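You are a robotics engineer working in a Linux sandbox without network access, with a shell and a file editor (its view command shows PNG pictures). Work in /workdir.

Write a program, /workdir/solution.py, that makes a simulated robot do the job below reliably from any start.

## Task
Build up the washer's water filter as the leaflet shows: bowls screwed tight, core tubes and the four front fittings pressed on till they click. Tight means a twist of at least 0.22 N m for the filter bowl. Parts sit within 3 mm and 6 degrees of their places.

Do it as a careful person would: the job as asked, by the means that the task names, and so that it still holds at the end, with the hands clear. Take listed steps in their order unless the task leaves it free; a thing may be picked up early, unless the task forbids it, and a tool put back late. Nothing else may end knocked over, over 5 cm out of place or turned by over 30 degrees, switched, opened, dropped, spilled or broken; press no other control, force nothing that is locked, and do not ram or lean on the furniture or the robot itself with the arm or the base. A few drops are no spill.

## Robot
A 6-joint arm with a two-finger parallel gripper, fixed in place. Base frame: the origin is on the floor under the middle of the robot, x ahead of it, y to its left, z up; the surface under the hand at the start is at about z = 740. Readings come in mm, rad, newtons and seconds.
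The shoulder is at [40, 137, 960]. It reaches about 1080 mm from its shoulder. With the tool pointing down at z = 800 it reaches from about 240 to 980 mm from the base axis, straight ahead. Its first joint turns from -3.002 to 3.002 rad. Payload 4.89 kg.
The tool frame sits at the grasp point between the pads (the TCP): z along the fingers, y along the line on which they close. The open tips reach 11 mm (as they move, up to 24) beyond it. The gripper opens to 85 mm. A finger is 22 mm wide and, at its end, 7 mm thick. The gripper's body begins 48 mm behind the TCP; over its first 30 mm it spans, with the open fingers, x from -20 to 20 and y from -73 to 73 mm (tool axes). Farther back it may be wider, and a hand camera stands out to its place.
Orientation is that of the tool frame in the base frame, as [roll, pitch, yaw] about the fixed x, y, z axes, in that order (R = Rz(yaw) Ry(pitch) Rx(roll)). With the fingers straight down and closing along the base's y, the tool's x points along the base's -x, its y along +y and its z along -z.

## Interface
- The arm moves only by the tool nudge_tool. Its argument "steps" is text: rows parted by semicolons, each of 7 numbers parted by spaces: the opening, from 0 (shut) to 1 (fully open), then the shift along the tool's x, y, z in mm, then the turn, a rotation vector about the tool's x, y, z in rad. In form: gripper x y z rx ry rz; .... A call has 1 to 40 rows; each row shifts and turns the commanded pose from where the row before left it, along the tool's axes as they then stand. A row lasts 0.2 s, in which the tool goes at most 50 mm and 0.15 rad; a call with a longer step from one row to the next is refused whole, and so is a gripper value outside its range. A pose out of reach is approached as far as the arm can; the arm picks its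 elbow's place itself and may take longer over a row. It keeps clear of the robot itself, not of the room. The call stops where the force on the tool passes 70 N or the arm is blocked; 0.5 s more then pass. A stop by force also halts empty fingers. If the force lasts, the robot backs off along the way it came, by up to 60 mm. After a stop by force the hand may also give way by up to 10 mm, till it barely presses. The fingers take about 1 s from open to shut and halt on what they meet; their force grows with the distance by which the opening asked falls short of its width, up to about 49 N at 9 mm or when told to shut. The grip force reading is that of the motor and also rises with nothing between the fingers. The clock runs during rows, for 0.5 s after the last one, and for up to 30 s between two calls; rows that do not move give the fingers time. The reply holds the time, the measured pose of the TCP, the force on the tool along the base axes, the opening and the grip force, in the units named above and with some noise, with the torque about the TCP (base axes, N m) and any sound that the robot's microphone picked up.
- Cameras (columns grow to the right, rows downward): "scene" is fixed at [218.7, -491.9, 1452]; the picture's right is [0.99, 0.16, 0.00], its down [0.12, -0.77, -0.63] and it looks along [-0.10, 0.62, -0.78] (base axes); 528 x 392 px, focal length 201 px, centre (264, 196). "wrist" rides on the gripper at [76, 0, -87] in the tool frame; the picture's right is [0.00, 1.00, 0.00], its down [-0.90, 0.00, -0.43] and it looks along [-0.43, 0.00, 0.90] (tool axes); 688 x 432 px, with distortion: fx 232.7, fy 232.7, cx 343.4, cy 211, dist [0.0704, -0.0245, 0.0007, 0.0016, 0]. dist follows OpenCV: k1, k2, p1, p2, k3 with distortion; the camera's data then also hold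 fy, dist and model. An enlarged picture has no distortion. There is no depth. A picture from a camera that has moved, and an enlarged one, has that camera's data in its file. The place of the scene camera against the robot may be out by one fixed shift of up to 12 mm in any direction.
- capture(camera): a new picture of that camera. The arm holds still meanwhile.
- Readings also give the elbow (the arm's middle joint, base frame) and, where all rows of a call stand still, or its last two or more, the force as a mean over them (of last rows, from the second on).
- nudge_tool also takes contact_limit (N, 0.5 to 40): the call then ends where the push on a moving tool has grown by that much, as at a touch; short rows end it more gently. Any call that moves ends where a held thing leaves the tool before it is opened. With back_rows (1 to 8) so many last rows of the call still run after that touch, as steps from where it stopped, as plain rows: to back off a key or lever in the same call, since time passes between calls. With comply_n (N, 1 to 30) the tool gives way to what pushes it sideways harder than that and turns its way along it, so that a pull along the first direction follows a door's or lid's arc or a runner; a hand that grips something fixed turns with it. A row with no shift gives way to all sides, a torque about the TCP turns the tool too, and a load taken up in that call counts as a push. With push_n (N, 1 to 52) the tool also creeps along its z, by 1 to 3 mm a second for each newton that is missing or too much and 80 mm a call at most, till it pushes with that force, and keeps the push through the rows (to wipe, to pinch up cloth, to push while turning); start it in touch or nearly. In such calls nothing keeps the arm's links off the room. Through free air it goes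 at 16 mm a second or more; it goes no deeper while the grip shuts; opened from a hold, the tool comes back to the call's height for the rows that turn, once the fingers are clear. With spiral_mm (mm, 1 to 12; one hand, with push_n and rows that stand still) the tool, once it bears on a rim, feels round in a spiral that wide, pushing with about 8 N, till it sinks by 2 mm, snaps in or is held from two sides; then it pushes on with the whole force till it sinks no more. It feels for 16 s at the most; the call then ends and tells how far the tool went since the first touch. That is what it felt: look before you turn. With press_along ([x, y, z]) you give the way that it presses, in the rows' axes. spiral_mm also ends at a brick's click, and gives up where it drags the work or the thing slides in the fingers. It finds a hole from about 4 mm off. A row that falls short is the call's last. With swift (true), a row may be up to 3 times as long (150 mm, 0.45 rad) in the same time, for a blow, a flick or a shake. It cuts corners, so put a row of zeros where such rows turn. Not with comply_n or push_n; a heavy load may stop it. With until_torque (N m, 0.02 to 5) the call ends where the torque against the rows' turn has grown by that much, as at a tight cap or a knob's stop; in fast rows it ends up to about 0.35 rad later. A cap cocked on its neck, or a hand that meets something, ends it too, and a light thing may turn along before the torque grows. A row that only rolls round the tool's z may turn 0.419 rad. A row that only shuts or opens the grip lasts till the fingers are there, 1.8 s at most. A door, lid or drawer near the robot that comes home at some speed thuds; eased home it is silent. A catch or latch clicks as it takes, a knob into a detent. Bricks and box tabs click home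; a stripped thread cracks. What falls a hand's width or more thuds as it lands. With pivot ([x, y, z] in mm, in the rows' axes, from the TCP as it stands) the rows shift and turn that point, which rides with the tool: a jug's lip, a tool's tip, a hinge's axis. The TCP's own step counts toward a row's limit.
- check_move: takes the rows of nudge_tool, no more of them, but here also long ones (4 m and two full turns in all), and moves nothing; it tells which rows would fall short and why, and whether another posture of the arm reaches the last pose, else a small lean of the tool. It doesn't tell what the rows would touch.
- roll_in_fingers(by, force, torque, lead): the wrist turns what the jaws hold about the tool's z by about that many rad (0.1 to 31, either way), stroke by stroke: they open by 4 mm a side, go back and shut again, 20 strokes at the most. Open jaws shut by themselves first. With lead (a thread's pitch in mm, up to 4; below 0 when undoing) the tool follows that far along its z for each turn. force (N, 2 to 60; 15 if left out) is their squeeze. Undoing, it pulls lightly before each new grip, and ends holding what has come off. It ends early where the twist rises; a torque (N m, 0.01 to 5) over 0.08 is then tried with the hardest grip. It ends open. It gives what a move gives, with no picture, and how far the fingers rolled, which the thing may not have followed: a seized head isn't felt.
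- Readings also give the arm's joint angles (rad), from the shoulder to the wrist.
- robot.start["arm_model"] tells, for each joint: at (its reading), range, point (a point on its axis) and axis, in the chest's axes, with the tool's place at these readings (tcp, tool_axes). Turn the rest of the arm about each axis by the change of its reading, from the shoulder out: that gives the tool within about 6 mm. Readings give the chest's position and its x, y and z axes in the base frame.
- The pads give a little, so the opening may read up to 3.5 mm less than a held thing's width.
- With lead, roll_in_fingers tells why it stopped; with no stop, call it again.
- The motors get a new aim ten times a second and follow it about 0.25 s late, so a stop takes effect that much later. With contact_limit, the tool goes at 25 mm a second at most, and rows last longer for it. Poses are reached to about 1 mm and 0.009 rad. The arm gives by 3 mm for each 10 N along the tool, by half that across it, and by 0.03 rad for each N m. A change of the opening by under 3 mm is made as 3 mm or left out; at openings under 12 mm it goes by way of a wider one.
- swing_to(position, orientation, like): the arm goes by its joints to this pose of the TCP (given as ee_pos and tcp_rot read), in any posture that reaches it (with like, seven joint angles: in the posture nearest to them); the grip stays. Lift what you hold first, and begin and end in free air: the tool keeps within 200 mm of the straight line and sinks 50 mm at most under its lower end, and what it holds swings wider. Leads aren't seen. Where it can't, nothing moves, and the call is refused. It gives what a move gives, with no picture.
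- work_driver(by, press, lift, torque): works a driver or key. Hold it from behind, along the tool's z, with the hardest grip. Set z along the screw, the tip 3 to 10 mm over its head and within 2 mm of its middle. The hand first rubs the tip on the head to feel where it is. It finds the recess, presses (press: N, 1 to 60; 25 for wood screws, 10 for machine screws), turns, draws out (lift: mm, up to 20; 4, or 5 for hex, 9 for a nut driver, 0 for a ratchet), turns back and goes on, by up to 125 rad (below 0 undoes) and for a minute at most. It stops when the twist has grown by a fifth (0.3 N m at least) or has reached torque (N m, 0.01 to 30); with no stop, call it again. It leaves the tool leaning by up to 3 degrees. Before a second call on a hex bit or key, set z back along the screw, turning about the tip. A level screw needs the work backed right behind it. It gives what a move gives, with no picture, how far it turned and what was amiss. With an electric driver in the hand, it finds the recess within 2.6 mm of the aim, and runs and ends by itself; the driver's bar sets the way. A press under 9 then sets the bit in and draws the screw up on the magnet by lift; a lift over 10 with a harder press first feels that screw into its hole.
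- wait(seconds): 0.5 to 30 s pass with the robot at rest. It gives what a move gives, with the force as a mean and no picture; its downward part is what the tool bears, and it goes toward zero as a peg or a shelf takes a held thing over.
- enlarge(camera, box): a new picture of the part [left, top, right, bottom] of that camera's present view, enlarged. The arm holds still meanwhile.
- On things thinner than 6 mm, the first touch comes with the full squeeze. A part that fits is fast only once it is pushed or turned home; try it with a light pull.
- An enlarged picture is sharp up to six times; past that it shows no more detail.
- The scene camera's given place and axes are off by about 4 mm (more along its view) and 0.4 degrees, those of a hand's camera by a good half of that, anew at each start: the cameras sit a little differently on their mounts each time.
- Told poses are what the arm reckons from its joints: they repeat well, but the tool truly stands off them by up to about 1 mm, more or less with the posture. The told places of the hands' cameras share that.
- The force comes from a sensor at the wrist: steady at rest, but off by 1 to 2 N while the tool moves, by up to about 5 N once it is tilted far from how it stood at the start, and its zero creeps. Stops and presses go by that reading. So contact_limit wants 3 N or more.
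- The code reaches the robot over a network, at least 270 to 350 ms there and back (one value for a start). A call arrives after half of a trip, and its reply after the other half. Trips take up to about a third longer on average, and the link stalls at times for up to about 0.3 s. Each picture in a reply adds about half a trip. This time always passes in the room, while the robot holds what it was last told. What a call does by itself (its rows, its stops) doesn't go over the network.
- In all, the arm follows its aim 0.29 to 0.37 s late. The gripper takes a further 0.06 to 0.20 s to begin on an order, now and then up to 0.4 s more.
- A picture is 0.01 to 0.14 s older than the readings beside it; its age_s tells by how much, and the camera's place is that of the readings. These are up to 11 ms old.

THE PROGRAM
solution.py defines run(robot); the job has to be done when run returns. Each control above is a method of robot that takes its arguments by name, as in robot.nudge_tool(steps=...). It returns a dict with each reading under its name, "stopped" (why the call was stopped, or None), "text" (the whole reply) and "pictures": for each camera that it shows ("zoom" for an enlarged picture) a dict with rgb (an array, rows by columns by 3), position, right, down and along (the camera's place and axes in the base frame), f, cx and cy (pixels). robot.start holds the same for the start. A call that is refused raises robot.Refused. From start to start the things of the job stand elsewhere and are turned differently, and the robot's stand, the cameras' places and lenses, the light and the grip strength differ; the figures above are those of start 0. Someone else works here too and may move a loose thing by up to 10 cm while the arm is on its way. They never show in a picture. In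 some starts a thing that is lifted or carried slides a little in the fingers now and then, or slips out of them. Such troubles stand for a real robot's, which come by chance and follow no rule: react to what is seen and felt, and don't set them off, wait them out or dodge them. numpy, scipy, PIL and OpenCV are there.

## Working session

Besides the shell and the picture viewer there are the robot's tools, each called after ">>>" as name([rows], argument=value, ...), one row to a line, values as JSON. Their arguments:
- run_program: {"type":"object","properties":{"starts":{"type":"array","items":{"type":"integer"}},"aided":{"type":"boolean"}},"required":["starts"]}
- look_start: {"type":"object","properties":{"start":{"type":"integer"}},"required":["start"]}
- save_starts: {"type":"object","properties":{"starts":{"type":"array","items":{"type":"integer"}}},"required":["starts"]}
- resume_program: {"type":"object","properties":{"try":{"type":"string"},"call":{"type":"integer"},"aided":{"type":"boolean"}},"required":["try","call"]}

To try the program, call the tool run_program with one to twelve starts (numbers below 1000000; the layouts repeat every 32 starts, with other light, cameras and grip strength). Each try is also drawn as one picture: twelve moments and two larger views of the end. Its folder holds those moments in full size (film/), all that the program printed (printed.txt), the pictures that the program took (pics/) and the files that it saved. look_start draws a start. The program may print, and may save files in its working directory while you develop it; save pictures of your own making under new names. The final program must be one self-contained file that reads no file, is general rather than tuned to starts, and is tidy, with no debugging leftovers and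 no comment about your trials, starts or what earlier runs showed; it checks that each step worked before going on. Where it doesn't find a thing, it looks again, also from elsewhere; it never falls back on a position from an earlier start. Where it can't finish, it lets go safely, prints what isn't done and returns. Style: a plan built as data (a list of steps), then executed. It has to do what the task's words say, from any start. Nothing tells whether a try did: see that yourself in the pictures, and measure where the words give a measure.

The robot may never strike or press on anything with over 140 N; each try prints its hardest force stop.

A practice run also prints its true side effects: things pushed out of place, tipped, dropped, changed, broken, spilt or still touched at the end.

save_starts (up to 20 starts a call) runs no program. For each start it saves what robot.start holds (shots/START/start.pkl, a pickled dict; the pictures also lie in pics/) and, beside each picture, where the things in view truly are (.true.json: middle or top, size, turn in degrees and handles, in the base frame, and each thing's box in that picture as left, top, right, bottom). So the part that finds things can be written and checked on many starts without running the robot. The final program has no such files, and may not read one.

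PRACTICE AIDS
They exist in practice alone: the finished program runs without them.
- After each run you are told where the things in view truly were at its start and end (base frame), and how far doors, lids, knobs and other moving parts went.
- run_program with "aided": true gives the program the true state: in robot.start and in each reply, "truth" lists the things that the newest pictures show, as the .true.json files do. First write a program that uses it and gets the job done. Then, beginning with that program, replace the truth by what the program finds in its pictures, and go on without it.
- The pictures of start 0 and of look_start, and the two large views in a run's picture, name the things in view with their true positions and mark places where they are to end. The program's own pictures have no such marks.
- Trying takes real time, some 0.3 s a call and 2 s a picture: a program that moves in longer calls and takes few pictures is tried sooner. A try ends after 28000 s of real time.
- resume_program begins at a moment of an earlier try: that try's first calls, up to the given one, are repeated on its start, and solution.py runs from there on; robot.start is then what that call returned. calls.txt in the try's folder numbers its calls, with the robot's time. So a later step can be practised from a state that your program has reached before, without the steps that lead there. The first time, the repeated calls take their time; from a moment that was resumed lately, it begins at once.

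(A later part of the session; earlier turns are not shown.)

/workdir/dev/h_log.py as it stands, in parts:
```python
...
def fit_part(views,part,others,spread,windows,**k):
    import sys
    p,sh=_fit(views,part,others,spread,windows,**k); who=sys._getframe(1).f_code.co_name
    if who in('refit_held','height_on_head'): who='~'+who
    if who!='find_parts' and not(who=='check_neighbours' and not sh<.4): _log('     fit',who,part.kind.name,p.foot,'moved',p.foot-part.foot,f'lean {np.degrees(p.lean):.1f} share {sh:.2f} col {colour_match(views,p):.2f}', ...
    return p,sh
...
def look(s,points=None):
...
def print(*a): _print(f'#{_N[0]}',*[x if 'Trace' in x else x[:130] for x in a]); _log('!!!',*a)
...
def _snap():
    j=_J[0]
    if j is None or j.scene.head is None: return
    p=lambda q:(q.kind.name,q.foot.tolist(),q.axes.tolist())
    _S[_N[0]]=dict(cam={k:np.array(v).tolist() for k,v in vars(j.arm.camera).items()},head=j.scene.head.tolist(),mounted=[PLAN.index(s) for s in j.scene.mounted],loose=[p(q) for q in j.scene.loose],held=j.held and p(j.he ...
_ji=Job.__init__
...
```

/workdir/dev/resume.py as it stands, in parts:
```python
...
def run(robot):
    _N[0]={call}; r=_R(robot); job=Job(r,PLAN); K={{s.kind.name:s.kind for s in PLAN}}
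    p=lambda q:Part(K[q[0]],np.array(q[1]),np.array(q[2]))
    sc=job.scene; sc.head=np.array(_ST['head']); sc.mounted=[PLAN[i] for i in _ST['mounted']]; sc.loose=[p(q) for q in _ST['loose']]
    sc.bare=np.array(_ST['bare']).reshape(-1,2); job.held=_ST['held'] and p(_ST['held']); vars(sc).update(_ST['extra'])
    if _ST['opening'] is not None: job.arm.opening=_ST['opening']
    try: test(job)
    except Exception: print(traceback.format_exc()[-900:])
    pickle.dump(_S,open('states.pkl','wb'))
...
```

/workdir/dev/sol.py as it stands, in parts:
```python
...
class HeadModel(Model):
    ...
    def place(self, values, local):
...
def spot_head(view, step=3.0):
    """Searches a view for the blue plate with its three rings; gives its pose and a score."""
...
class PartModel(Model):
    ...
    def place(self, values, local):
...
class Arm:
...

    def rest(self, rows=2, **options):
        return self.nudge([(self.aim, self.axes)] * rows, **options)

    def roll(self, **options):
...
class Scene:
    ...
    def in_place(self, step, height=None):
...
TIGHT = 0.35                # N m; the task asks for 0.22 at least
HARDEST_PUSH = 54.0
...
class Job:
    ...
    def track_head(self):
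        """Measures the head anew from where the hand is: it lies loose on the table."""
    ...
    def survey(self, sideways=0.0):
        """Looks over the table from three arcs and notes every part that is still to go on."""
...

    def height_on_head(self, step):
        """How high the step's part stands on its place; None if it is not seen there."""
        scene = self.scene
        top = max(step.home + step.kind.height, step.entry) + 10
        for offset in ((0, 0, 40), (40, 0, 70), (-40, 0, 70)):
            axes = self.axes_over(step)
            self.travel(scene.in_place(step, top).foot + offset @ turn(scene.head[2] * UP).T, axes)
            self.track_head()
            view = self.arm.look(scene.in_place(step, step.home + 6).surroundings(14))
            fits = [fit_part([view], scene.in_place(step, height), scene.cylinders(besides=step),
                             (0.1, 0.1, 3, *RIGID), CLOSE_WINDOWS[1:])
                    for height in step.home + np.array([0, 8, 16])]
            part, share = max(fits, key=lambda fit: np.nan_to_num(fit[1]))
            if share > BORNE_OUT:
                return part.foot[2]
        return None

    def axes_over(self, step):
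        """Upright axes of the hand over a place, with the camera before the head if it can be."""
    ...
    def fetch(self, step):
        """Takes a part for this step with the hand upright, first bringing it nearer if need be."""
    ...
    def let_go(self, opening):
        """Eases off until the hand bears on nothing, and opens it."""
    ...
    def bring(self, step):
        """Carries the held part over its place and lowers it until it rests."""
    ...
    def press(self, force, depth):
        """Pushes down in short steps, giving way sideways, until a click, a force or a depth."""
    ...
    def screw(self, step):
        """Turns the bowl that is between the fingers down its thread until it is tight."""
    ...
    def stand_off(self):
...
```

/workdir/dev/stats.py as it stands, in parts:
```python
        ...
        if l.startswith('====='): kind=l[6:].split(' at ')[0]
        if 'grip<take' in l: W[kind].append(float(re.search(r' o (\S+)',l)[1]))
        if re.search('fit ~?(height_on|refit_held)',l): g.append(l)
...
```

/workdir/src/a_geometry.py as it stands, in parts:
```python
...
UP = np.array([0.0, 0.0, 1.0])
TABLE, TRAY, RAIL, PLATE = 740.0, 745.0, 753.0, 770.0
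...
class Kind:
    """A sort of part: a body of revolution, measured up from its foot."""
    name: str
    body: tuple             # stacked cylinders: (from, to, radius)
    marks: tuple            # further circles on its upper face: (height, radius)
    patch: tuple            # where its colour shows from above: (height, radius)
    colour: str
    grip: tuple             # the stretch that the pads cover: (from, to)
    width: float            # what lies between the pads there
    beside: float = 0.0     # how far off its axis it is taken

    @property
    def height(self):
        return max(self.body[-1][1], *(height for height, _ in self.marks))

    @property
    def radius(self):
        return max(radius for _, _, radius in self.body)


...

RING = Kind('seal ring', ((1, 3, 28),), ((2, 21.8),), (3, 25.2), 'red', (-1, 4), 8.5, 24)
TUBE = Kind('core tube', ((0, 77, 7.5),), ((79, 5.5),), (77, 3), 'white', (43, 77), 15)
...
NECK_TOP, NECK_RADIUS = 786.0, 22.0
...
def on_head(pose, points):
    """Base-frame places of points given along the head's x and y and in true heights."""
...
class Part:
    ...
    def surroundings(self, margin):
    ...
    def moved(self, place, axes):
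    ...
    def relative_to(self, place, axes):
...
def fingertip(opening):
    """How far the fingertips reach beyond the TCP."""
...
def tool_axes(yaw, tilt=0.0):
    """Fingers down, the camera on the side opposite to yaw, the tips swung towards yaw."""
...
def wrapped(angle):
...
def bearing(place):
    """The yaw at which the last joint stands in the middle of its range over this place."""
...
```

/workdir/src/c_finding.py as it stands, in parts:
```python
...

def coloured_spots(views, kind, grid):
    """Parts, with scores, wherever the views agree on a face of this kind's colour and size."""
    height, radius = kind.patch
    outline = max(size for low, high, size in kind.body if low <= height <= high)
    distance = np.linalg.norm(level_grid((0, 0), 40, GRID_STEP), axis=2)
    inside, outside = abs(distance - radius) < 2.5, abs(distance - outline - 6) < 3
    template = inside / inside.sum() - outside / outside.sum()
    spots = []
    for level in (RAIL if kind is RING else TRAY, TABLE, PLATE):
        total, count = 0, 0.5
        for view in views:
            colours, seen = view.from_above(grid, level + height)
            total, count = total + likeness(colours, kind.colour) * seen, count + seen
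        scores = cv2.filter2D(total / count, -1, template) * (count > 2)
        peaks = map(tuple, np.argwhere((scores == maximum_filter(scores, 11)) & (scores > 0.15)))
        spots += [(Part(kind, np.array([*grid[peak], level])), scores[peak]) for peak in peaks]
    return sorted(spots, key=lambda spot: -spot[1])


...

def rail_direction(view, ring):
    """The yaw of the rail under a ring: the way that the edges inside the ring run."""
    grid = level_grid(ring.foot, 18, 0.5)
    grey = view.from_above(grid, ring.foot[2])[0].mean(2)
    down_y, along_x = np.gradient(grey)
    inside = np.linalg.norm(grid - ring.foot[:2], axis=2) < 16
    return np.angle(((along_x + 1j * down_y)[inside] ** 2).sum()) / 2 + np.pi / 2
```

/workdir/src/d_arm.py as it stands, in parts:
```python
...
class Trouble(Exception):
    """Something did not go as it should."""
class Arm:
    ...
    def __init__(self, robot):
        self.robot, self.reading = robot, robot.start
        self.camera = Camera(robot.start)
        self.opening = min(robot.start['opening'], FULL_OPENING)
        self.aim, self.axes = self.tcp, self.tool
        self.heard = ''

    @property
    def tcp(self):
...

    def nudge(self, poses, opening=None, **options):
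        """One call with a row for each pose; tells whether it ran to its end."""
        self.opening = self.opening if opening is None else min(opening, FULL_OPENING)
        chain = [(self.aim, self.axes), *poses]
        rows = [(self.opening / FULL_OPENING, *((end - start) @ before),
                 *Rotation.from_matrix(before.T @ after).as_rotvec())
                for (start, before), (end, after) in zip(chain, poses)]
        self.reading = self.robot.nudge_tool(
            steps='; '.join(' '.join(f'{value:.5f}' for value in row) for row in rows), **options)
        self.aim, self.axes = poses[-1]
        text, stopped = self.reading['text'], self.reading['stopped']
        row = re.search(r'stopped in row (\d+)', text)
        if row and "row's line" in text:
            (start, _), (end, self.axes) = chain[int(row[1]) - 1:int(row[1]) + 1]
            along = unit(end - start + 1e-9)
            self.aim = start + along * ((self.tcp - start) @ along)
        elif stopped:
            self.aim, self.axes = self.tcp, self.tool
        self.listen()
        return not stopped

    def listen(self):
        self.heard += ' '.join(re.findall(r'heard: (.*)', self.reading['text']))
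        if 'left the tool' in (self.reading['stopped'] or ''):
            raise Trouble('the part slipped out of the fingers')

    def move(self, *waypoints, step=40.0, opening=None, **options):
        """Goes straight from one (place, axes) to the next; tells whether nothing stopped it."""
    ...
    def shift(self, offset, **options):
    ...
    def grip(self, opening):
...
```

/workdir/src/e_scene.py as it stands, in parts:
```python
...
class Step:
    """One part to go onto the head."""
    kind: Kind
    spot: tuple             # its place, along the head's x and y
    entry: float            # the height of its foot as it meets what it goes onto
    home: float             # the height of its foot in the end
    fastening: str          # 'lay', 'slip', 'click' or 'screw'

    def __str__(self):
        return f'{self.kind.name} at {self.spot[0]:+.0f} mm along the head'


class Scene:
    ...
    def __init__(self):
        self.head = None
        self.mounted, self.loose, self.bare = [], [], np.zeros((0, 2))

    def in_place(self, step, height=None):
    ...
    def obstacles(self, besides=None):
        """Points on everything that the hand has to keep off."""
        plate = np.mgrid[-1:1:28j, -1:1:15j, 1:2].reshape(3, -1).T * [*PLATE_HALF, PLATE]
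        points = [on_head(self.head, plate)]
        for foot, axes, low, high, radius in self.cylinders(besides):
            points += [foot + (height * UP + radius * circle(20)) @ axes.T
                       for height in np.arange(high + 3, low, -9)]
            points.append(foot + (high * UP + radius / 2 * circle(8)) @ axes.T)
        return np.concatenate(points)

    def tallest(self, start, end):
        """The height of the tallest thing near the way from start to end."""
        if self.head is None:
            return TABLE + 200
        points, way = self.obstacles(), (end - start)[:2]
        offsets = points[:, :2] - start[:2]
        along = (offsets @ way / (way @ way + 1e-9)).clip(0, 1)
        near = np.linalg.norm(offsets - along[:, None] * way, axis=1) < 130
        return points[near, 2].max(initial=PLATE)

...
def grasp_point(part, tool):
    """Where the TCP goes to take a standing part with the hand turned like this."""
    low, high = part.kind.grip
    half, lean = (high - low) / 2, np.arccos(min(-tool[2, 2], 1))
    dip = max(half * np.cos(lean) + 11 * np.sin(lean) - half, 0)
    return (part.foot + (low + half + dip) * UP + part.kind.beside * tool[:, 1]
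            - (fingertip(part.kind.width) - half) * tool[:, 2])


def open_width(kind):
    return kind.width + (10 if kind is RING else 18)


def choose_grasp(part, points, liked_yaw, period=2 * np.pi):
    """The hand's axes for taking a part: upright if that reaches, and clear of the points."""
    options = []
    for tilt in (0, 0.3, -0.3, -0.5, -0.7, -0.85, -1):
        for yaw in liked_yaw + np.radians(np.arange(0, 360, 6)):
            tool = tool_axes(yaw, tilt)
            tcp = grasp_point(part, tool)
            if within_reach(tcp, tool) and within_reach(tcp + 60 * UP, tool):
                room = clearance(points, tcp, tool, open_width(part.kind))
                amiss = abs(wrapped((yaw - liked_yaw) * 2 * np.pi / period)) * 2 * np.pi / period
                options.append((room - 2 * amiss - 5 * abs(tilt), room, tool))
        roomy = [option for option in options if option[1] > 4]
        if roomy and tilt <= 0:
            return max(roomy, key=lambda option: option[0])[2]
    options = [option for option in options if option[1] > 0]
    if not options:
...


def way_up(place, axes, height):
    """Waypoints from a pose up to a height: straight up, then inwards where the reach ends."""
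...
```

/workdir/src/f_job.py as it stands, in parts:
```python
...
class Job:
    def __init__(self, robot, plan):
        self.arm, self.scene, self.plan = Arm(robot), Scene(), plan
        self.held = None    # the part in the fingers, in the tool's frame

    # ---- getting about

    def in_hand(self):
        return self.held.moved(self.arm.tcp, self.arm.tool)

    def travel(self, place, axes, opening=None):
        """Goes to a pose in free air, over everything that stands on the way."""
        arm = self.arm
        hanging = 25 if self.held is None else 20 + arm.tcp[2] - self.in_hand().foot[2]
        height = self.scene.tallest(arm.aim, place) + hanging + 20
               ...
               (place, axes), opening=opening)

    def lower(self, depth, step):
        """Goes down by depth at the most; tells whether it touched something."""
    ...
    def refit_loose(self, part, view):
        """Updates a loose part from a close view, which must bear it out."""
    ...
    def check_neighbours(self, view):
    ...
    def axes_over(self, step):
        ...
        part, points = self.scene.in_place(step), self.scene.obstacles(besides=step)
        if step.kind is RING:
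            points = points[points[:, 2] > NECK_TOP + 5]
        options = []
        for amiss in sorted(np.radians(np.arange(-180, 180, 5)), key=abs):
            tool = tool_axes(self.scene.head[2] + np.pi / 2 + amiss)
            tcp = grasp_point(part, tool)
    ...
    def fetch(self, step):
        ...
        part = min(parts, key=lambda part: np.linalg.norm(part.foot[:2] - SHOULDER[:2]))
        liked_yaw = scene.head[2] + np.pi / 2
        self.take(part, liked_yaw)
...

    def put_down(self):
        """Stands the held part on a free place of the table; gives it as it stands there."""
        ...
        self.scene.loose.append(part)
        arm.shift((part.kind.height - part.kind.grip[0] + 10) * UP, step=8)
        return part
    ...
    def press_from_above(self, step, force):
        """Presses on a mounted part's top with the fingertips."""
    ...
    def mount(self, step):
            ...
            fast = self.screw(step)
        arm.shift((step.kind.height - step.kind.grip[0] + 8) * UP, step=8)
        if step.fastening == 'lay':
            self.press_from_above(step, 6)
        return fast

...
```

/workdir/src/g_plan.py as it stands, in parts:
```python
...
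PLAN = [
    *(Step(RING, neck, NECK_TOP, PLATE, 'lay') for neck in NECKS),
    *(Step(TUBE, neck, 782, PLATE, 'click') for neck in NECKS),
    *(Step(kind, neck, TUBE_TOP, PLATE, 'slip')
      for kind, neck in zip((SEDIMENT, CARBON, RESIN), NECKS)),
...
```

```bash
cd /workdir && python - <<'E'
import re
def sub(f,a,b,n=1):
    s=open('src/'+f).read(); assert s.count(a)>=1,(f,a); s=s.replace(a,b) if n==0 else s.replace(a,b,n); open('src/'+f,'w').write(s)
sub('a_geometry.py',"    beside: float = 0.0     # how far off its axis it is taken\n","")
sub('a_geometry.py',"'red', (-1, 4), 8.5, 24)","'red', (-2, 4), 56)")
s=open('src/c_finding.py').read(); open('src/c_finding.py','w').write(s[:s.index('\n\ndef rail_direction')])
sub('d_arm.py',"""        self.heard = ''

    @property""","""        self.held = None    # the part in the fingers, in the tool's frame
        self.heard = ''

    @property""")
sub('d_arm.py',"""    def nudge(self""","""    def in_hand(self):
        return self.held.moved(self.tcp, self.tool)

    def nudge(self""")
sub('d_arm.py',"""        if 'left the tool' in (self.reading['stopped'] or ''):
            raise Trouble('the part slipped out of the fingers')""","""        if self.held and self.reading['opening'] < self.held.kind.width - 6:
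            kind, self.held = self.held.kind, None
            raise Trouble(f'the {kind.name} slipped out of the fingers')""")
sub('e_scene.py',"# 'lay', 'slip'","# 'slip'")
sub('e_scene.py',"""        self.mounted, self.loose, self.bare = [], [], np.zeros((0, 2))
""","""        self.mounted = []   # the steps whose parts are on the head
        self.loose = []     # the parts that stand about
        self.felt = []      # places where the fingertips met something unseen
        self.bare = np.zeros((0, 2))
""")
sub('e_scene.py',"points = [on_head(self.head, plate)]","points = [on_head(self.head, plate), *self.felt]")
sub('e_scene.py',"axis=1) < 130","axis=1) < 230")
sub('e_scene.py',"""    return (part.foot + (low + half + dip) * UP + part.kind.beside * tool[:, 1]
            - (fingertip(part.kind.width) - half) * tool[:, 2])""","""    return part.foot + (low + half + dip) * UP - (fingertip(part.kind.width) - half) * tool[:, 2]""")
sub('e_scene.py',"kind.width + (10 if kind is RING else 18)","kind.width + (12 if kind is RING else 18)")
sub('e_scene.py',"def choose_grasp(part, points, liked_yaw, period=2 * np.pi):","def choose_grasp(part, points):")
sub('e_scene.py',"""        for yaw in liked_yaw + np.radians(np.arange(0, 360, 6)):
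            tool = tool_axes(yaw, tilt)""","""        for amiss in np.radians(np.arange(-180, 180, 6)):
            tool = tool_axes(bearing(part.foot) + amiss, tilt)""")
sub('e_scene.py',"""                amiss = abs(wrapped((yaw - liked_yaw) * 2 * np.pi / period)) * 2 * np.pi / period
                options.append((room - 2 * amiss - 5""","""                options.append((room - 2 * abs(amiss) - 5""")
f='f_job.py'
sub(f,"""        self.held = None    # the part in the fingers, in the tool's frame
""","")
sub(f,"""    def in_hand(self):
        return self.held.moved(self.arm.tcp, self.arm.tool)

""","")
s=open('src/'+f).read()
a=s.index("        liked_yaw = scene.head[2]"); b=s.index("    def put_down")
s=s[:a]+'''        self.take(part)
        if self.arm.axes[2, 2] > -0.999:
            self.take(self.put_down())

    def take(self, part):
        """Grips a loose part and lifts it, from another side if the fingers meet something."""
        arm, scene = self.arm, self.scene
        part.foot[2] = min(levels(part.kind), key=lambda level: abs(level - part.foot[2]))
        for _ in range(4):
            self.hover(part, choose_grasp(part, scene.obstacles(besides=part)))
            if self.close_on(part):
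                scene.loose.remove(part)
                arm.shift(25 * UP, step=8)
                return
            tips = [(0, side * (arm.opening / 2 + 4), fingertip(arm.opening)) for side in (-1, 1)]
            scene.felt.append(arm.tcp + tips @ arm.tool.T)
            arm.shift(headroom(part.kind) * UP, step=8)
        raise Trouble(f'the fingers do not get at the {part.kind.name}')

    def hover(self, part, tool):
        """Brings the open fingers just over a loose part, looking at it on the way."""
        arm, grasp = self.arm, grasp_point(part, tool)
        height = max(grasp[2] + headroom(part.kind) + 40, self.scene.tallest(grasp, grasp) + 45)
        self.travel(*way_up(grasp, tool, height)[-1], open_width(part.kind))
        view = arm.look()
        self.refit_loose(part, view)
        self.check_neighbours(view)
        if not arm.move((grasp_point(part, tool) + headroom(part.kind) * UP, tool), step=5,
                        contact_limit=4):
            raise Trouble(f'something is in the way over the {part.kind.name}')
        self.refit_loose(part, arm.look(part.surroundings(14)))

    def close_on(self, part):
        """Goes down round the part and shuts the fingers; tells whether they hold it."""
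        arm, kind = self.arm, part.kind
        grasp = grasp_point(part, arm.axes)
        lengthening = fingertip(kind.width) - fingertip(arm.opening)
        arm.move((np.array([*grasp[:2], arm.aim[2]]), arm.axes))
        if self.lower(arm.aim[2] - grasp[2] + (lengthening if kind is RING else 0), step=3):
            if arm.tcp[2] > grasp[2] + 3:
                return False
            grasp[2] = max(grasp[2], arm.tcp[2] + lengthening + 0.3)
        self.refit_loose(part, arm.look(part.surroundings(10)))
        arm.shift(np.array([*grasp_point(part, arm.tool)[:2], grasp[2]]) - arm.tcp, step=3)
        arm.grip(0)
        if not -3.5 < arm.reading['opening'] - kind.width < 2:
            arm.grip(open_width(kind))
            return False
        arm.held = part.relative_to(arm.tcp, arm.tool)
        arm.held.foot[1] = 0
        return True

'''+s[b:]
s=s.replace('self.held','self.arm.held').replace('self.in_hand()','self.arm.in_hand()')
# use the local name where there is one
out=[];local=False
for l in s.split('\n'):
    if re.match(r'\s*def ',l): local=False
    if local: l=l.replace('self.arm.','arm.')
    if re.match(r'\s+arm(, \w+)* = self\.arm\b',l): local=True
    out.append(l)
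s='\n'.join(out)
open('src/'+f,'w').write(s)
sub(f,"arm.shift((part.kind.height - part.kind.grip[0] + 10) * UP, step=8)","arm.shift(headroom(part.kind) * UP, step=8)")
sub(f,"""        if step.kind is RING:
            if not self.lower(10, step=1):
                raise Trouble('the neck was not felt')
            return
""","")
sub(f,"""        arm.shift((step.kind.height - step.kind.grip[0] + 8) * UP, step=8)
        if step.fastening == 'lay':
            self.press_from_above(step, 6)
""","""        arm.shift(headroom(step.kind) * UP, step=8)
""")
sub(f,"""        if step.kind is RING:
            points = points[points[:, 2] > NECK_TOP + 5]
""","")
sub('e_scene.py',"def choose_grasp",'''def headroom(kind):
    """How far the hand rises from a grip until its fingertips are well over the part."""
    return kind.height - kind.grip[0] + 10


def choose_grasp''')
sub('c_finding.py',"for level in (RAIL if kind is RING else TRAY, TABLE, PLATE):","for level in levels(kind):")
sub('c_finding.py',"def coloured_spots",'''def levels(kind):
    """The heights at which a loose part may stand."""
    return (TABLE, TRAY, PLATE) + ((RAIL,) if kind is RING else ())


def coloured_spots''')
sub('g_plan.py',"PLATE, 'lay')","PLATE, 'slip')")
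E
sed -i 's/held=j.held and p(j.held)/held=j.arm.held and p(j.arm.held)/' dev/h_log.py; sed -i "s/job.held=_ST/job.arm.held=_ST/" dev/resume.py; sed -n '/def put_down/,$p' src/f_job.py
```

```text
    def put_down(self):
        """Stands the held part on a free place of the table; gives it as it stands there."""
        arm, place = self.arm, self.scene.free_place(self.arm.tcp)
        axes = turn((bearing(place) - bearing(arm.tcp)) * UP) @ arm.axes
        self.travel(place + 35 * UP - axes @ arm.held.foot, axes)
        if not self.lower(40, step=2):
            raise Trouble('the table was not felt')
        part = Part(arm.held.kind, np.array([*arm.in_hand().foot[:2], TABLE]))
        self.let_go(open_width(part.kind))
        self.scene.loose.append(part)
        arm.shift(headroom(part.kind) * UP, step=8)
        return part

    def let_go(self, opening):
        """Eases off until the hand bears on nothing, and opens it."""
        arm = self.arm
        if np.linalg.norm(arm.aim - arm.tcp) > 1.5:
            arm.move((arm.tcp + 0.1 * (arm.aim - arm.tcp), arm.axes), step=4)
        arm.held = None
        arm.grip(opening)

    # ---- mounting

    def line_up(self, step, gap):
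        """Measures head and held part, and holds the part's foot a gap over its entry."""
        self.refit_held()
        self.track_head()
        target = self.scene.in_place(step, step.entry + gap).foot
        for _ in range(2):
            error = target - self.arm.in_hand().foot
            if np.linalg.norm(error[:2]) > 0.4 or abs(error[2]) > 1:
                if not self.arm.shift(error, step=4, contact_limit=4):
                    return

    def bring(self, step):
        """Carries the held part over its place and lowers it until it rests."""
        arm, axes = self.arm, self.axes_over(step)
        self.travel(self.scene.in_place(step, step.entry + 32).foot - axes @ arm.held.foot, axes)
        self.line_up(step, 4)
        arm.heard = ''
        for feel_round in (False, True):
            if feel_round:
                arm.shift((step.entry + 12 - min(arm.in_hand().foot[2], step.entry)) * UP, step=4)
                self.line_up(step, 3)
            if self.slide_on(step):
                return
        arm.rest(3, push_n=8, spiral_mm=3)
        if not self.slide_on(step):
            raise Trouble(f'the {step.kind.name} does not go onto its place')

    def slide_on(self, step):
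        """Lowers the part, slowly at each rim, until it rests; tells whether it got past them."""
        last_rim = NECK_TOP if step.fastening == 'screw' else step.entry
        stages = [(step.entry - 4, 1.2), (step.home + 5, 4), (step.home - 3, 1.2)]
        if step.fastening == 'screw':
            stages[1] = (last_rim + 3, 4)
        enough = last_rim - 1.5 if step.fastening == 'screw' else step.home + 5
        for height, pace in stages:
            while self.lower((before := self.arm.in_hand().foot[2]) - height, pace):
                reached = self.arm.in_hand().foot[2]
                if reached < enough or before - reached < 1:
                    return reached < enough
        return True

    def press(self, force, depth):
        """Pushes down in short steps, giving way sideways, until a click, a force or a depth."""
        arm = self.arm
        unloaded, start = arm.force, arm.tcp[2]
        while 'snap' not in arm.heard and arm.force[2] < force and start - arm.tcp[2] < depth:
            sideways = (0.12 * (arm.force - unloaded)[:2]).clip(-1, 1)
            if not arm.shift(np.array([*sideways, -2]), step=1.2):
                break

    def press_from_above(self, step, force):
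        """Presses on a mounted part's top with the fingertips."""
        arm, kind = self.arm, step.kind
        opening = 2 * (kind.marks[0][1] + 1.5) if kind is RING else 0
        part = self.scene.in_place(step)
        top = max(part.foot[2] + kind.height, NECK_TOP + 6) + fingertip(opening)
        self.travel(np.array([*part.foot[:2], top + 18]), self.axes_over(step), opening)
        arm.heard = ''
        home = part.foot[2] + kind.height + fingertip(opening)
        for _ in range(3):
            if arm.tcp[2] > home + 3:
                self.lower(arm.aim[2] - home + 3, step=2)
        self.press(force, arm.tcp[2] - home + 4)
        arm.shift(30 * UP, step=8)

    def screw(self, step):
        """Turns the bowl that is between the fingers down its thread until it is tight."""
        for _ in range(3):
            self.arm.roll(by=24, force=25, torque=TIGHT, lead=3)
            if 'torque asked' in self.arm.reading['text']:
                return True
        return False

    def mount(self, step):
        """Puts the held part on and fastens it; tells whether the fastening was felt to take."""
        arm, fast = self.arm, True
        self.bring(step)
        if step.fastening == 'click':
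            self.press(HARDEST_PUSH, depth=8)
            fast = 'snap' in arm.heard
        elif step.fastening == 'slip':
            self.press(8, depth=6)
        self.let_go(step.kind.width + 8)
        self.scene.mounted.append(step)
        if step.fastening == 'screw':
            fast = self.screw(step)
        arm.shift(headroom(step.kind) * UP, step=8)
        return fast

    def fasten_again(self, step):
        """Has another go at a part that stands on its place but is not home."""
        arm, scene = self.arm, self.scene
        if step.fastening != 'screw':
            self.press_from_above(step, HARDEST_PUSH if step.fastening == 'click' else 15)
            return step.fastening != 'click' or 'snap' in arm.heard
        height = self.height_on_head(step) or step.home
        grasp = grasp_point(scene.in_place(step, height), arm.axes)
        arm.grip(step.kind.width + 10)
        if self.lower(arm.aim[2] - grasp[2], step=4):
            raise Trouble('the fingers met something beside the bowl')
        fast = self.screw(step)
        arm.shift(45 * UP, step=8)
        return fast

    def carry_out(self, step):
        """Does one step and checks it; tells whether it is done."""
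        fast = troubled = False
        for _ in range(7):
            try:
                if troubled:
                    self.recover()
                    troubled = False
                if step in self.scene.mounted:
                    fast = self.fasten_again(step) or fast
                else:
                    self.fetch(step)
                    fast = self.mount(step)
                height = self.height_on_head(step)
                if height is None:
                    self.scene.mounted.remove(step)
                    raise Trouble(f'the {step.kind.name} is not on its place')
                if fast and height < step.home + 3:
                    return True
                print(f'{step}: not home yet')
            except Trouble as trouble:
                print(f'{step}: {trouble}')
                troubled = True
        return False

    def make_safe(self):
        """Backs off upwards and puts down whatever the hand still holds."""
        arm = self.arm
        if arm.held and arm.reading['opening'] < arm.held.kind.width - 5:
            arm.held = None
        arm.shift(20 * UP, step=5)
        if arm.held:
            self.put_down()

    def recover(self):
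        """After trouble: frees the hand and finds the head and the loose parts anew."""
        self.make_safe()
        self.stand_off()
        try:
            self.track_head()
        except Trouble:
            self.scene.head = spot_head(self.arm.look())[0]
            self.track_head()
        self.survey()

    def stand_off(self):
        head = self.scene.head
        self.travel(np.array([*head[:2], 1000]), tool_axes(bearing(head)), FULL_OPENING)


def head_surroundings(pose):
    return on_head(pose, [(x, y, PLATE) for x in (-145, 145) for y in (-78, 78)])
```

```bash
cd /workdir && python - <<'E'
def sub(f,a,b,n=1):
    s=open('src/'+f).read(); assert s.count(a)>=1,(f,a); s=s.replace(a,b) if n==0 else s.replace(a,b,n); open('src/'+f,'w').write(s)
sub('d_arm.py',"""        if self.held and self.reading['opening'] < self.held.kind.width - 6:
            kind, self.held = self.held.kind, None
            raise Trouble(f'the {kind.name} slipped out of the fingers')""","""        if self.held and (self.came_up_empty() or 'left the tool' in self.reading['text']):
            raise Trouble(f'the {self.held.kind.name} slipped in the fingers')

    def came_up_empty(self):
        return self.reading['opening'] < self.held.kind.width - 6""")
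f='f_job.py'
s=open('src/'+f).read()
a=s.index("    def press_from_above"); b=s.index("    def stand_off")
s=s[:a]+'''    def screw(self):
        """Turns the bowl that is between the fingers down its thread until it is tight."""
        for _ in range(3):
            self.arm.roll(by=24, force=25, torque=TIGHT, lead=3)
            if 'torque asked' in self.arm.reading['text']:
                return True
        return False

    def fasten(self, step):
        """Fastens the held part and leaves it; tells whether the fastening was felt to take."""
        arm, fast = self.arm, True
        if step.fastening == 'click':
            self.press(HARDEST_PUSH, depth=8)
            fast = 'snap' in arm.heard
        elif step.fastening == 'slip':
            self.press(8, depth=6)
        self.let_go(step.kind.width + 8)
        self.scene.mounted.append(step)
        if step.fastening == 'screw':
            fast = self.screw()
        arm.shift(headroom(step.kind) * UP, step=8)
        return fast

    def press_from_above(self, step, height):
        """Presses on a part's top with the shut fingertips; tells whether it clicked."""
        arm = self.arm
        top = self.scene.in_place(step, height + step.kind.height + fingertip(0)).foot
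        self.travel(top + 15 * UP, self.axes_over(step), 0)
        arm.heard = ''
        self.lower(20, step=2)
        self.press(HARDEST_PUSH, depth=height - step.home + 4)
        arm.shift(30 * UP, step=8)
        return 'snap' in arm.heard

    def take_hold(self, step, height):
        """Grips a part that stands on its place again."""
        arm, part, axes = self.arm, self.scene.in_place(step, height), self.axes_over(step)
        grasp = grasp_point(part, axes)
        self.travel(grasp + headroom(step.kind) * UP, axes, step.kind.width + 10)
        if self.lower(headroom(step.kind), step=3) and arm.tcp[2] > grasp[2] + 3:
            raise Trouble(f'the fingers met something beside the {step.kind.name}')
        if not arm.clasp(part):
            raise Trouble(f'the fingers did not close on the {step.kind.name}')
        self.scene.mounted.remove(step)

    def advance(self, step, height):
        """Mounts a part, or has another go at one that stands at this height on its place."""
        if height is None:
            self.fetch(step)
        elif step.fastening == 'click':
            return self.press_from_above(step, height)
        else:
            self.take_hold(step, height)
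        if height is None or step.fastening == 'slip':
            self.bring(step)
        return self.fasten(step)

    def carry_out(self, step):
        """Does one step and checks it; tells whether it is done."""
        height, fast, troubled = None, step.fastening == 'slip', False
        for _ in range(8):
            try:
                if troubled:
                    height, troubled = self.recover(step), False
                fast = self.advance(step, height) or (fast and height is not None)
                height = self.inspect(step)
                if height is None:
                    raise Trouble(f'the {step.kind.name} is not on its place')
                if fast and height < step.home + 3:
                    return True
                print(f'{step}: not home yet')
            except Trouble as trouble:
                print(f'{step}: {trouble}')
                troubled = True
        return False

    def make_safe(self):
        """Backs off upwards and puts down whatever the hand still holds."""
        arm = self.arm
        held, arm.held = arm.held, None
        arm.shift(20 * UP, step=5)
        if held and arm.reading['opening'] > held.kind.width - 6:
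            arm.held = held
            self.put_down()

    def recover(self, step):
        """Frees the hand and finds everything anew; gives the height of a part on its place."""
        self.make_safe()
        self.stand_off()
        try:
            self.track_head()
        except Trouble:
            self.scene.head = spot_head(self.arm.look())[0]
            self.track_head()
        height = self.inspect(step)
        self.survey()
        return height

'''+s[b:]
open('src/'+f,'w').write(s)
sub(f,"""        arm.grip(0)
        if not -3.5 < arm.reading['opening'] - kind.width < 2:
            arm.grip(open_width(kind))
            return False
        arm.held = part.relative_to(arm.tcp, arm.tool)
        arm.held.foot[1] = 0
        return True
""","""        return arm.clasp(part)
""")
sub('d_arm.py',"""    def rest(self""",'''    def clasp(self, part):
        """Shuts the fingers on a part; opens them again if they hold something else."""
        before = self.opening
        self.grip(0)
        if -3.5 < self.reading['opening'] - part.kind.width < 2:
            self.held = part.relative_to(self.tcp, self.tool)
            self.held.foot[1] = 0
        else:
            self.grip(before)
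        return self.held is not None

    def rest(self''')
sub('d_arm.py',"""        if self.held and (self.came_up_empty() or 'left the tool' in self.reading['text']):
            raise Trouble(f'the {self.held.kind.name} slipped in the fingers')

    def came_up_empty(self):
        return self.reading['opening'] < self.held.kind.width - 6""","""        if self.held and (not self.grips(self.held) or 'left the tool' in self.reading['text']):
            raise Trouble(f'the {self.held.kind.name} slipped from the fingers')

    def grips(self, part):
        return self.reading['opening'] > part.kind.width - 6""")
sub(f,"if held and arm.reading['opening'] > held.kind.width - 6:","if held and arm.grips(held):")
sub(f,'''    def height_on_head(self, step):
        """How high the step's part stands on its place; None if it is not seen there."""
        scene = self.scene
''','''    def inspect(self, step):
        """How high the step's part stands on its place; None if it is not seen there."""
        scene = self.scene
        scene.mounted = [other for other in scene.mounted if other is not step] + [step]
''')
sub(f,"""                return part.foot[2]
        return None""","""                return part.foot[2]
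        scene.mounted.remove(step)
        return None""")
E
sed -i "s/'height_on_head'/'inspect'/" dev/h_log.py; sed -i 's/height_on/inspect/g' dev/seg.py dev/stats.py; sed -i "s/'grip<take' in l/'grip<clasp' in l/" dev/stats.py; dev/build.sh dev/h_log.py; python -c "import ast;ast.parse(open('solution.py').read())"; python -m pyflakes dev/sol.py 2>&1 | head
```

```text
python3.13: No module named pyflakes
```

>>> run_program(starts=[2,4,19,7], aided=true)

```text
start 2: the program ran to its end; ended at 1066 s after 531 calls; force stops 0; side effects: none; picture: runs/027_start2/film.png
truly, at the start (base frame, mm): filter head middle [668.0, 180.0, 763.0], turned -146.0 degrees; seal ring middle [374.0, 445.0, 755.0], turned -45.0 degrees; sediment cartridge middle [651.0, 481.0, 780.0], turned -45.0 degrees; cartridge cap middle [477.0, 548.0, 752.0], turned -45.0 degrees; seal ring middle [435.0, 385.0, 755.0], turned -45.0 degrees; carbon cartridge middle [530.0, 601.0, 780.0], turned -45.0 degrees; cartridge cap middle [537.0, 488.0, 752.0], turned -45.0 degrees; seal ring middle [495.0, 325.0, 755.0], turned -45.0 degrees; resin cartridge middle [590.0, 541.0, 780.0], turned -45.0 degrees; cartridge cap middle [598.0, 428.0, 752.0], turned -45.0 degrees; core tube middle [428.0, 498.0, 784.0], turned -45.0 degrees; filter bowl middle [951.0, 159.0, 793.0], turned -45.0 degrees; core tube middle [488.0, 438.0, 784.0], turned -45.0 degrees; filter bowl middle [1011.0, 99.0, 793.0], turned -45.0 degrees; core tube middle [548.0, 378.0, 784.0], turned -45.0 degrees; filter bowl middle [1071.0, 39.0, 793.0], turned -45.0 degrees
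truly, at the end (base frame, mm): filter head middle [668.0, 180.0, 763.0], turned -146.0 degrees; seal ring middle [388.0, 454.0, 755.0], turned -43.0 degrees; sediment cartridge middle [663.0, 496.0, 780.0], turned -44.0 degrees; cartridge cap middle [488.0, 559.0, 752.0], turned -44.0 degrees; seal ring middle [474.0, 367.0, 750.0], turned 166.0 degrees; carbon cartridge middle [540.0, 613.0, 780.0], turned -44.0 degrees; cartridge cap middle [549.0, 500.0, 752.0], turned -43.0 degrees; seal ring middle [510.0, 335.0, 757.0], turned -44.0 degrees; resin cartridge middle [602.0, 555.0, 780.0], turned -44.0 degrees; cartridge cap middle [611.0, 441.0, 752.0], turned -43.0 degrees; core tube middle [440.0, 509.0, 784.0], turned -43.0 degrees; filter bowl middle [951.0, 159.0, 793.0], turned -45.0 degrees; core tube middle [501.0, 450.0, 784.0], turned -42.0 degrees; filter bowl middle [1011.0, 99.0, 793.0], turned -45.0 degrees; core tube middle [562.0, 391.0, 784.0], turned -44.0 degrees; filter bowl middle [1071.0, 39.0, 793.0], turned -45.0 degrees
#96 seal ring at -85 mm along the head: the fingers do not get at the seal ring
#160 seal ring at -85 mm along the head: the seal ring is not where it was
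#231 seal ring at -85 mm along the head: the seal ring is not where it was
#301 seal ring at -85 mm along the head: the seal ring is not where it was
#381 seal ring at -85 mm along the head: no way to take the seal ring
#432 seal ring at -85 mm along the head: no way to take the seal ring
#480 seal ring at -85 mm along the head: no way to take the seal ring
#529 seal ring at -85 mm along the head: no way to take the seal ring
#531 not done: seal ring at -85 mm along the head; seal ring at +0 mm along the head; seal ring at +85 mm along the head; core tube at

start 4: the program ran to its end; ended at 1154 s after 578 calls; force stops 0; side effects: none; picture: runs/027_start4/film.png
truly, at the start (base frame, mm): filter head middle [711.0, 161.0, 763.0], turned 46.0 degrees; seal ring middle [410.0, 410.0, 755.0], turned -45.0 degrees; sediment cartridge middle [686.0, 446.0, 780.0], turned -45.0 degrees; cartridge cap middle [512.0, 513.0, 752.0], turned -45.0 degrees; seal ring middle [470.0, 350.0, 755.0], turned -45.0 degrees; carbon cartridge middle [565.0, 566.0, 780.0], turned -45.0 degrees; cartridge cap middle [573.0, 453.0, 752.0], turned -45.0 degrees; seal ring middle [530.0, 290.0, 755.0], turned -45.0 degrees; resin cartridge middle [626.0, 506.0, 780.0], turned -45.0 degrees; cartridge cap middle [633.0, 393.0, 752.0], turned -45.0 degrees; core tube middle [463.0, 463.0, 784.0], turned -45.0 degrees; filter bowl middle [986.0, 124.0, 793.0], turned -45.0 degrees; core tube middle [523.0, 403.0, 784.0], turned -45.0 degrees; filter bowl middle [1046.0, 64.0, 793.0], turned -45.0 degrees; core tube middle [583.0, 343.0, 784.0], turned -45.0 degrees; filter bowl middle [1107.0, 4.0, 793.0], turned -45.0 degrees
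truly, at the end (base frame, mm): filter head middle [711.0, 161.0, 763.0], turned 46.0 degrees; seal ring middle [428.0, 388.0, 747.0], turned -65.0 degrees; sediment cartridge middle [689.0, 446.0, 780.0], turned -46.0 degrees; cartridge cap middle [517.0, 517.0, 752.0], turned -46.0 degrees; seal ring middle [471.0, 355.0, 755.0], turned -46.0 degrees; carbon cartridge middle [571.0, 569.0, 780.0], turned -46.0 degrees; cartridge cap middle [576.0, 456.0, 752.0], turned -46.0 degrees; seal ring middle [530.0, 294.0, 755.0], turned -46.0 degrees; resin cartridge middle [630.0, 508.0, 780.0], turned -46.0 degrees; cartridge cap middle [634.0, 394.0, 752.0], turned -46.0 degrees; core tube middle [466.0, 468.0, 784.0], turned -46.0 degrees; filter bowl middle [986.0, 124.0, 793.0], turned -45.0 degrees; core tube middle [525.0, 407.0, 784.0], turned -46.0 degrees; filter bowl middle [1046.0, 64.0, 793.0], turned -45.0 degrees; core tube middle [584.0, 346.0, 784.0], turned -46.0 degrees; filter bowl middle [1107.0, 4.0, 793.0], turned -45.0 degrees
#98 seal ring at -85 mm along the head: the fingers do not get at the seal ring
#195 seal ring at -85 mm along the head: the fingers do not get at the seal ring
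#290 seal ring at -85 mm along the head: the fingers do not get at the seal ring
#349 seal ring at -85 mm along the head: the seal ring slipped from the fingers
#431 seal ring at -85 mm along the head: the fingers do not get at the seal ring
#480 seal ring at -85 mm along the head: no way to take the seal ring
#527 seal ring at -85 mm along the head: no way to take the seal ring
#576 seal ring at -85 mm along the head: no way to take the seal ring
#578 not done: seal ring at -85 mm along the head; seal ring at +0 mm along the head; seal ring at +85 mm along the head; core tube at

start 19: the program ran to its end; ended at 942 s after 476 calls; force stops 0; side effects: none; picture: runs/027_start19/film.png
truly, at the start (base frame, mm): filter head middle [707.0, 215.0, 763.0], turned -120.0 degrees; seal ring middle [410.0, 481.0, 755.0], turned -45.0 degrees; sediment cartridge middle [686.0, 516.0, 780.0], turned -45.0 degrees; cartridge cap middle [513.0, 583.0, 752.0], turned -45.0 degrees; seal ring middle [470.0, 421.0, 755.0], turned -45.0 degrees; carbon cartridge middle [566.0, 636.0, 780.0], turned -45.0 degrees; cartridge cap middle [573.0, 523.0, 752.0], turned -45.0 degrees; seal ring middle [530.0, 361.0, 755.0], turned -45.0 degrees; resin cartridge middle [626.0, 576.0, 780.0], turned -45.0 degrees; cartridge cap middle [633.0, 463.0, 752.0], turned -45.0 degrees; core tube middle [463.0, 534.0, 784.0], turned -45.0 degrees; filter bowl middle [986.0, 194.0, 793.0], turned -45.0 degrees; core tube middle [523.0, 474.0, 784.0], turned -45.0 degrees; filter bowl middle [1047.0, 134.0, 793.0], turned -45.0 degrees; core tube middle [583.0, 414.0, 784.0], turned -45.0 degrees; filter bowl middle [1107.0, 74.0, 793.0], turned -45.0 degrees
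truly, at the end (base frame, mm): filter head middle [707.0, 215.0, 763.0], turned -120.0 degrees; seal ring middle [410.0, 480.0, 755.0], turned -45.0 degrees; sediment cartridge middle [686.0, 516.0, 780.0], turned -45.0 degrees; cartridge cap middle [512.0, 583.0, 752.0], turned -45.0 degrees; seal ring middle [471.0, 421.0, 755.0], turned -43.0 degrees; carbon cartridge middle [565.0, 636.0, 780.0], turned -45.0 degrees; cartridge cap middle [572.0, 523.0, 752.0], turned -45.0 degrees; seal ring middle [530.0, 360.0, 755.0], turned -45.0 degrees; resin cartridge middle [625.0, 576.0, 780.0], turned -45.0 degrees; cartridge cap middle [633.0, 463.0, 752.0], turned -45.0 degrees; core tube middle [462.0, 533.0, 784.0], turned -45.0 degrees; filter bowl middle [986.0, 194.0, 793.0], turned -45.0 degrees; core tube middle [523.0, 473.0, 784.0], turned -45.0 degrees; filter bowl middle [1047.0, 134.0, 793.0], turned -45.0 degrees; core tube middle [583.0, 413.0, 784.0], turned -45.0 degrees; filter bowl middle [1107.0, 74.0, 793.0], turned -45.0 degrees
#98 seal ring at -85 mm along the head: the fingers do not get at the seal ring
#147 seal ring at -85 mm along the head: the fingers did not close on the seal ring
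#195 seal ring at -85 mm along the head: the fingers did not close on the seal ring
#242 seal ring at -85 mm along the head: the fingers did not close on the seal ring
#287 seal ring at -85 mm along the head: the fingers did not close on the seal ring
#332 seal ring at -85 mm along the head: the fingers did not close on the seal ring
#381 seal ring at -85 mm along the head: the fingers did not close on the seal ring
#472 seal ring at -85 mm along the head: the fingers do not get at the seal ring
#476 not done: seal ring at -85 mm along the head; seal ring at +0 mm along the head; seal ring at +85 mm along the head; core tube at

start 7: the program ran to its end; ended at 1096 s after 553 calls; force stops 0; side effects: none; picture: runs/027_start7/film.png
truly, at the start (base frame, mm): filter head middle [673.0, 318.0, 763.0], turned 28.0 degrees; seal ring middle [374.0, 587.0, 755.0], turned -45.0 degrees; sediment cartridge middle [651.0, 622.0, 780.0], turned -45.0 degrees; cartridge cap middle [477.0, 689.0, 752.0], turned -45.0 degrees; seal ring middle [435.0, 527.0, 755.0], turned -45.0 degrees; carbon cartridge middle [530.0, 742.0, 780.0], turned -45.0 degrees; cartridge cap middle [537.0, 629.0, 752.0], turned -45.0 degrees; seal ring middle [495.0, 467.0, 755.0], turned -45.0 degrees; resin cartridge middle [590.0, 682.0, 780.0], turned -45.0 degrees; cartridge cap middle [598.0, 569.0, 752.0], turned -45.0 degrees; core tube middle [428.0, 640.0, 784.0], turned -45.0 degrees; filter bowl middle [951.0, 301.0, 793.0], turned -45.0 degrees; core tube middle [488.0, 580.0, 784.0], turned -45.0 degrees; filter bowl middle [1011.0, 240.0, 793.0], turned -45.0 degrees; core tube middle [548.0, 520.0, 784.0], turned -45.0 degrees; filter bowl middle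 [1071.0, 180.0, 793.0], turned -45.0 degrees
truly, at the end (base frame, mm): filter head middle [673.0, 318.0, 763.0], turned 28.0 degrees; seal ring middle [374.0, 632.0, 755.0], turned -51.0 degrees; sediment cartridge middle [652.0, 638.0, 780.0], turned -51.0 degrees; cartridge cap middle [487.0, 723.0, 752.0], turned -50.0 degrees; seal ring middle [428.0, 566.0, 755.0], turned -51.0 degrees; carbon cartridge middle [544.0, 771.0, 780.0], turned -50.0 degrees; cartridge cap middle [541.0, 658.0, 752.0], turned -51.0 degrees; seal ring middle [454.0, 503.0, 752.0], turned -54.0 degrees; resin cartridge middle [598.0, 705.0, 780.0], turned -50.0 degrees; cartridge cap middle [595.0, 593.0, 752.0], turned -51.0 degrees; core tube middle [431.0, 679.0, 784.0], turned -51.0 degrees; filter bowl middle [951.0, 301.0, 793.0], turned -45.0 degrees; core tube middle [485.0, 613.0, 784.0], turned -51.0 degrees; filter bowl middle [1011.0, 240.0, 793.0], turned -45.0 degrees; core tube middle [539.0, 547.0, 784.0], turned -51.0 degrees; filter bowl middle [1071.0, 180.0, 793.0], turned -45.0 degrees
#100 seal ring at -85 mm along the head: the fingers do not get at the seal ring
#173 seal ring at -85 mm along the head: the seal ring slipped from the fingers
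#232 seal ring at -85 mm along the head: the seal ring slipped from the fingers
#308 seal ring at -85 mm along the head: no way to take the seal ring
#372 seal ring at -85 mm along the head: the seal ring is not where it was
#432 seal ring at -85 mm along the head: the seal ring is not where it was
#491 seal ring at -85 mm along the head: the seal ring slipped from the fingers
#550 seal ring at -85 mm along the head: the seal ring slipped from the fingers
#553 not done: seal ring at -85 mm along the head; seal ring at +0 mm along the head; seal ring at +85 mm along the head; core tube at
```

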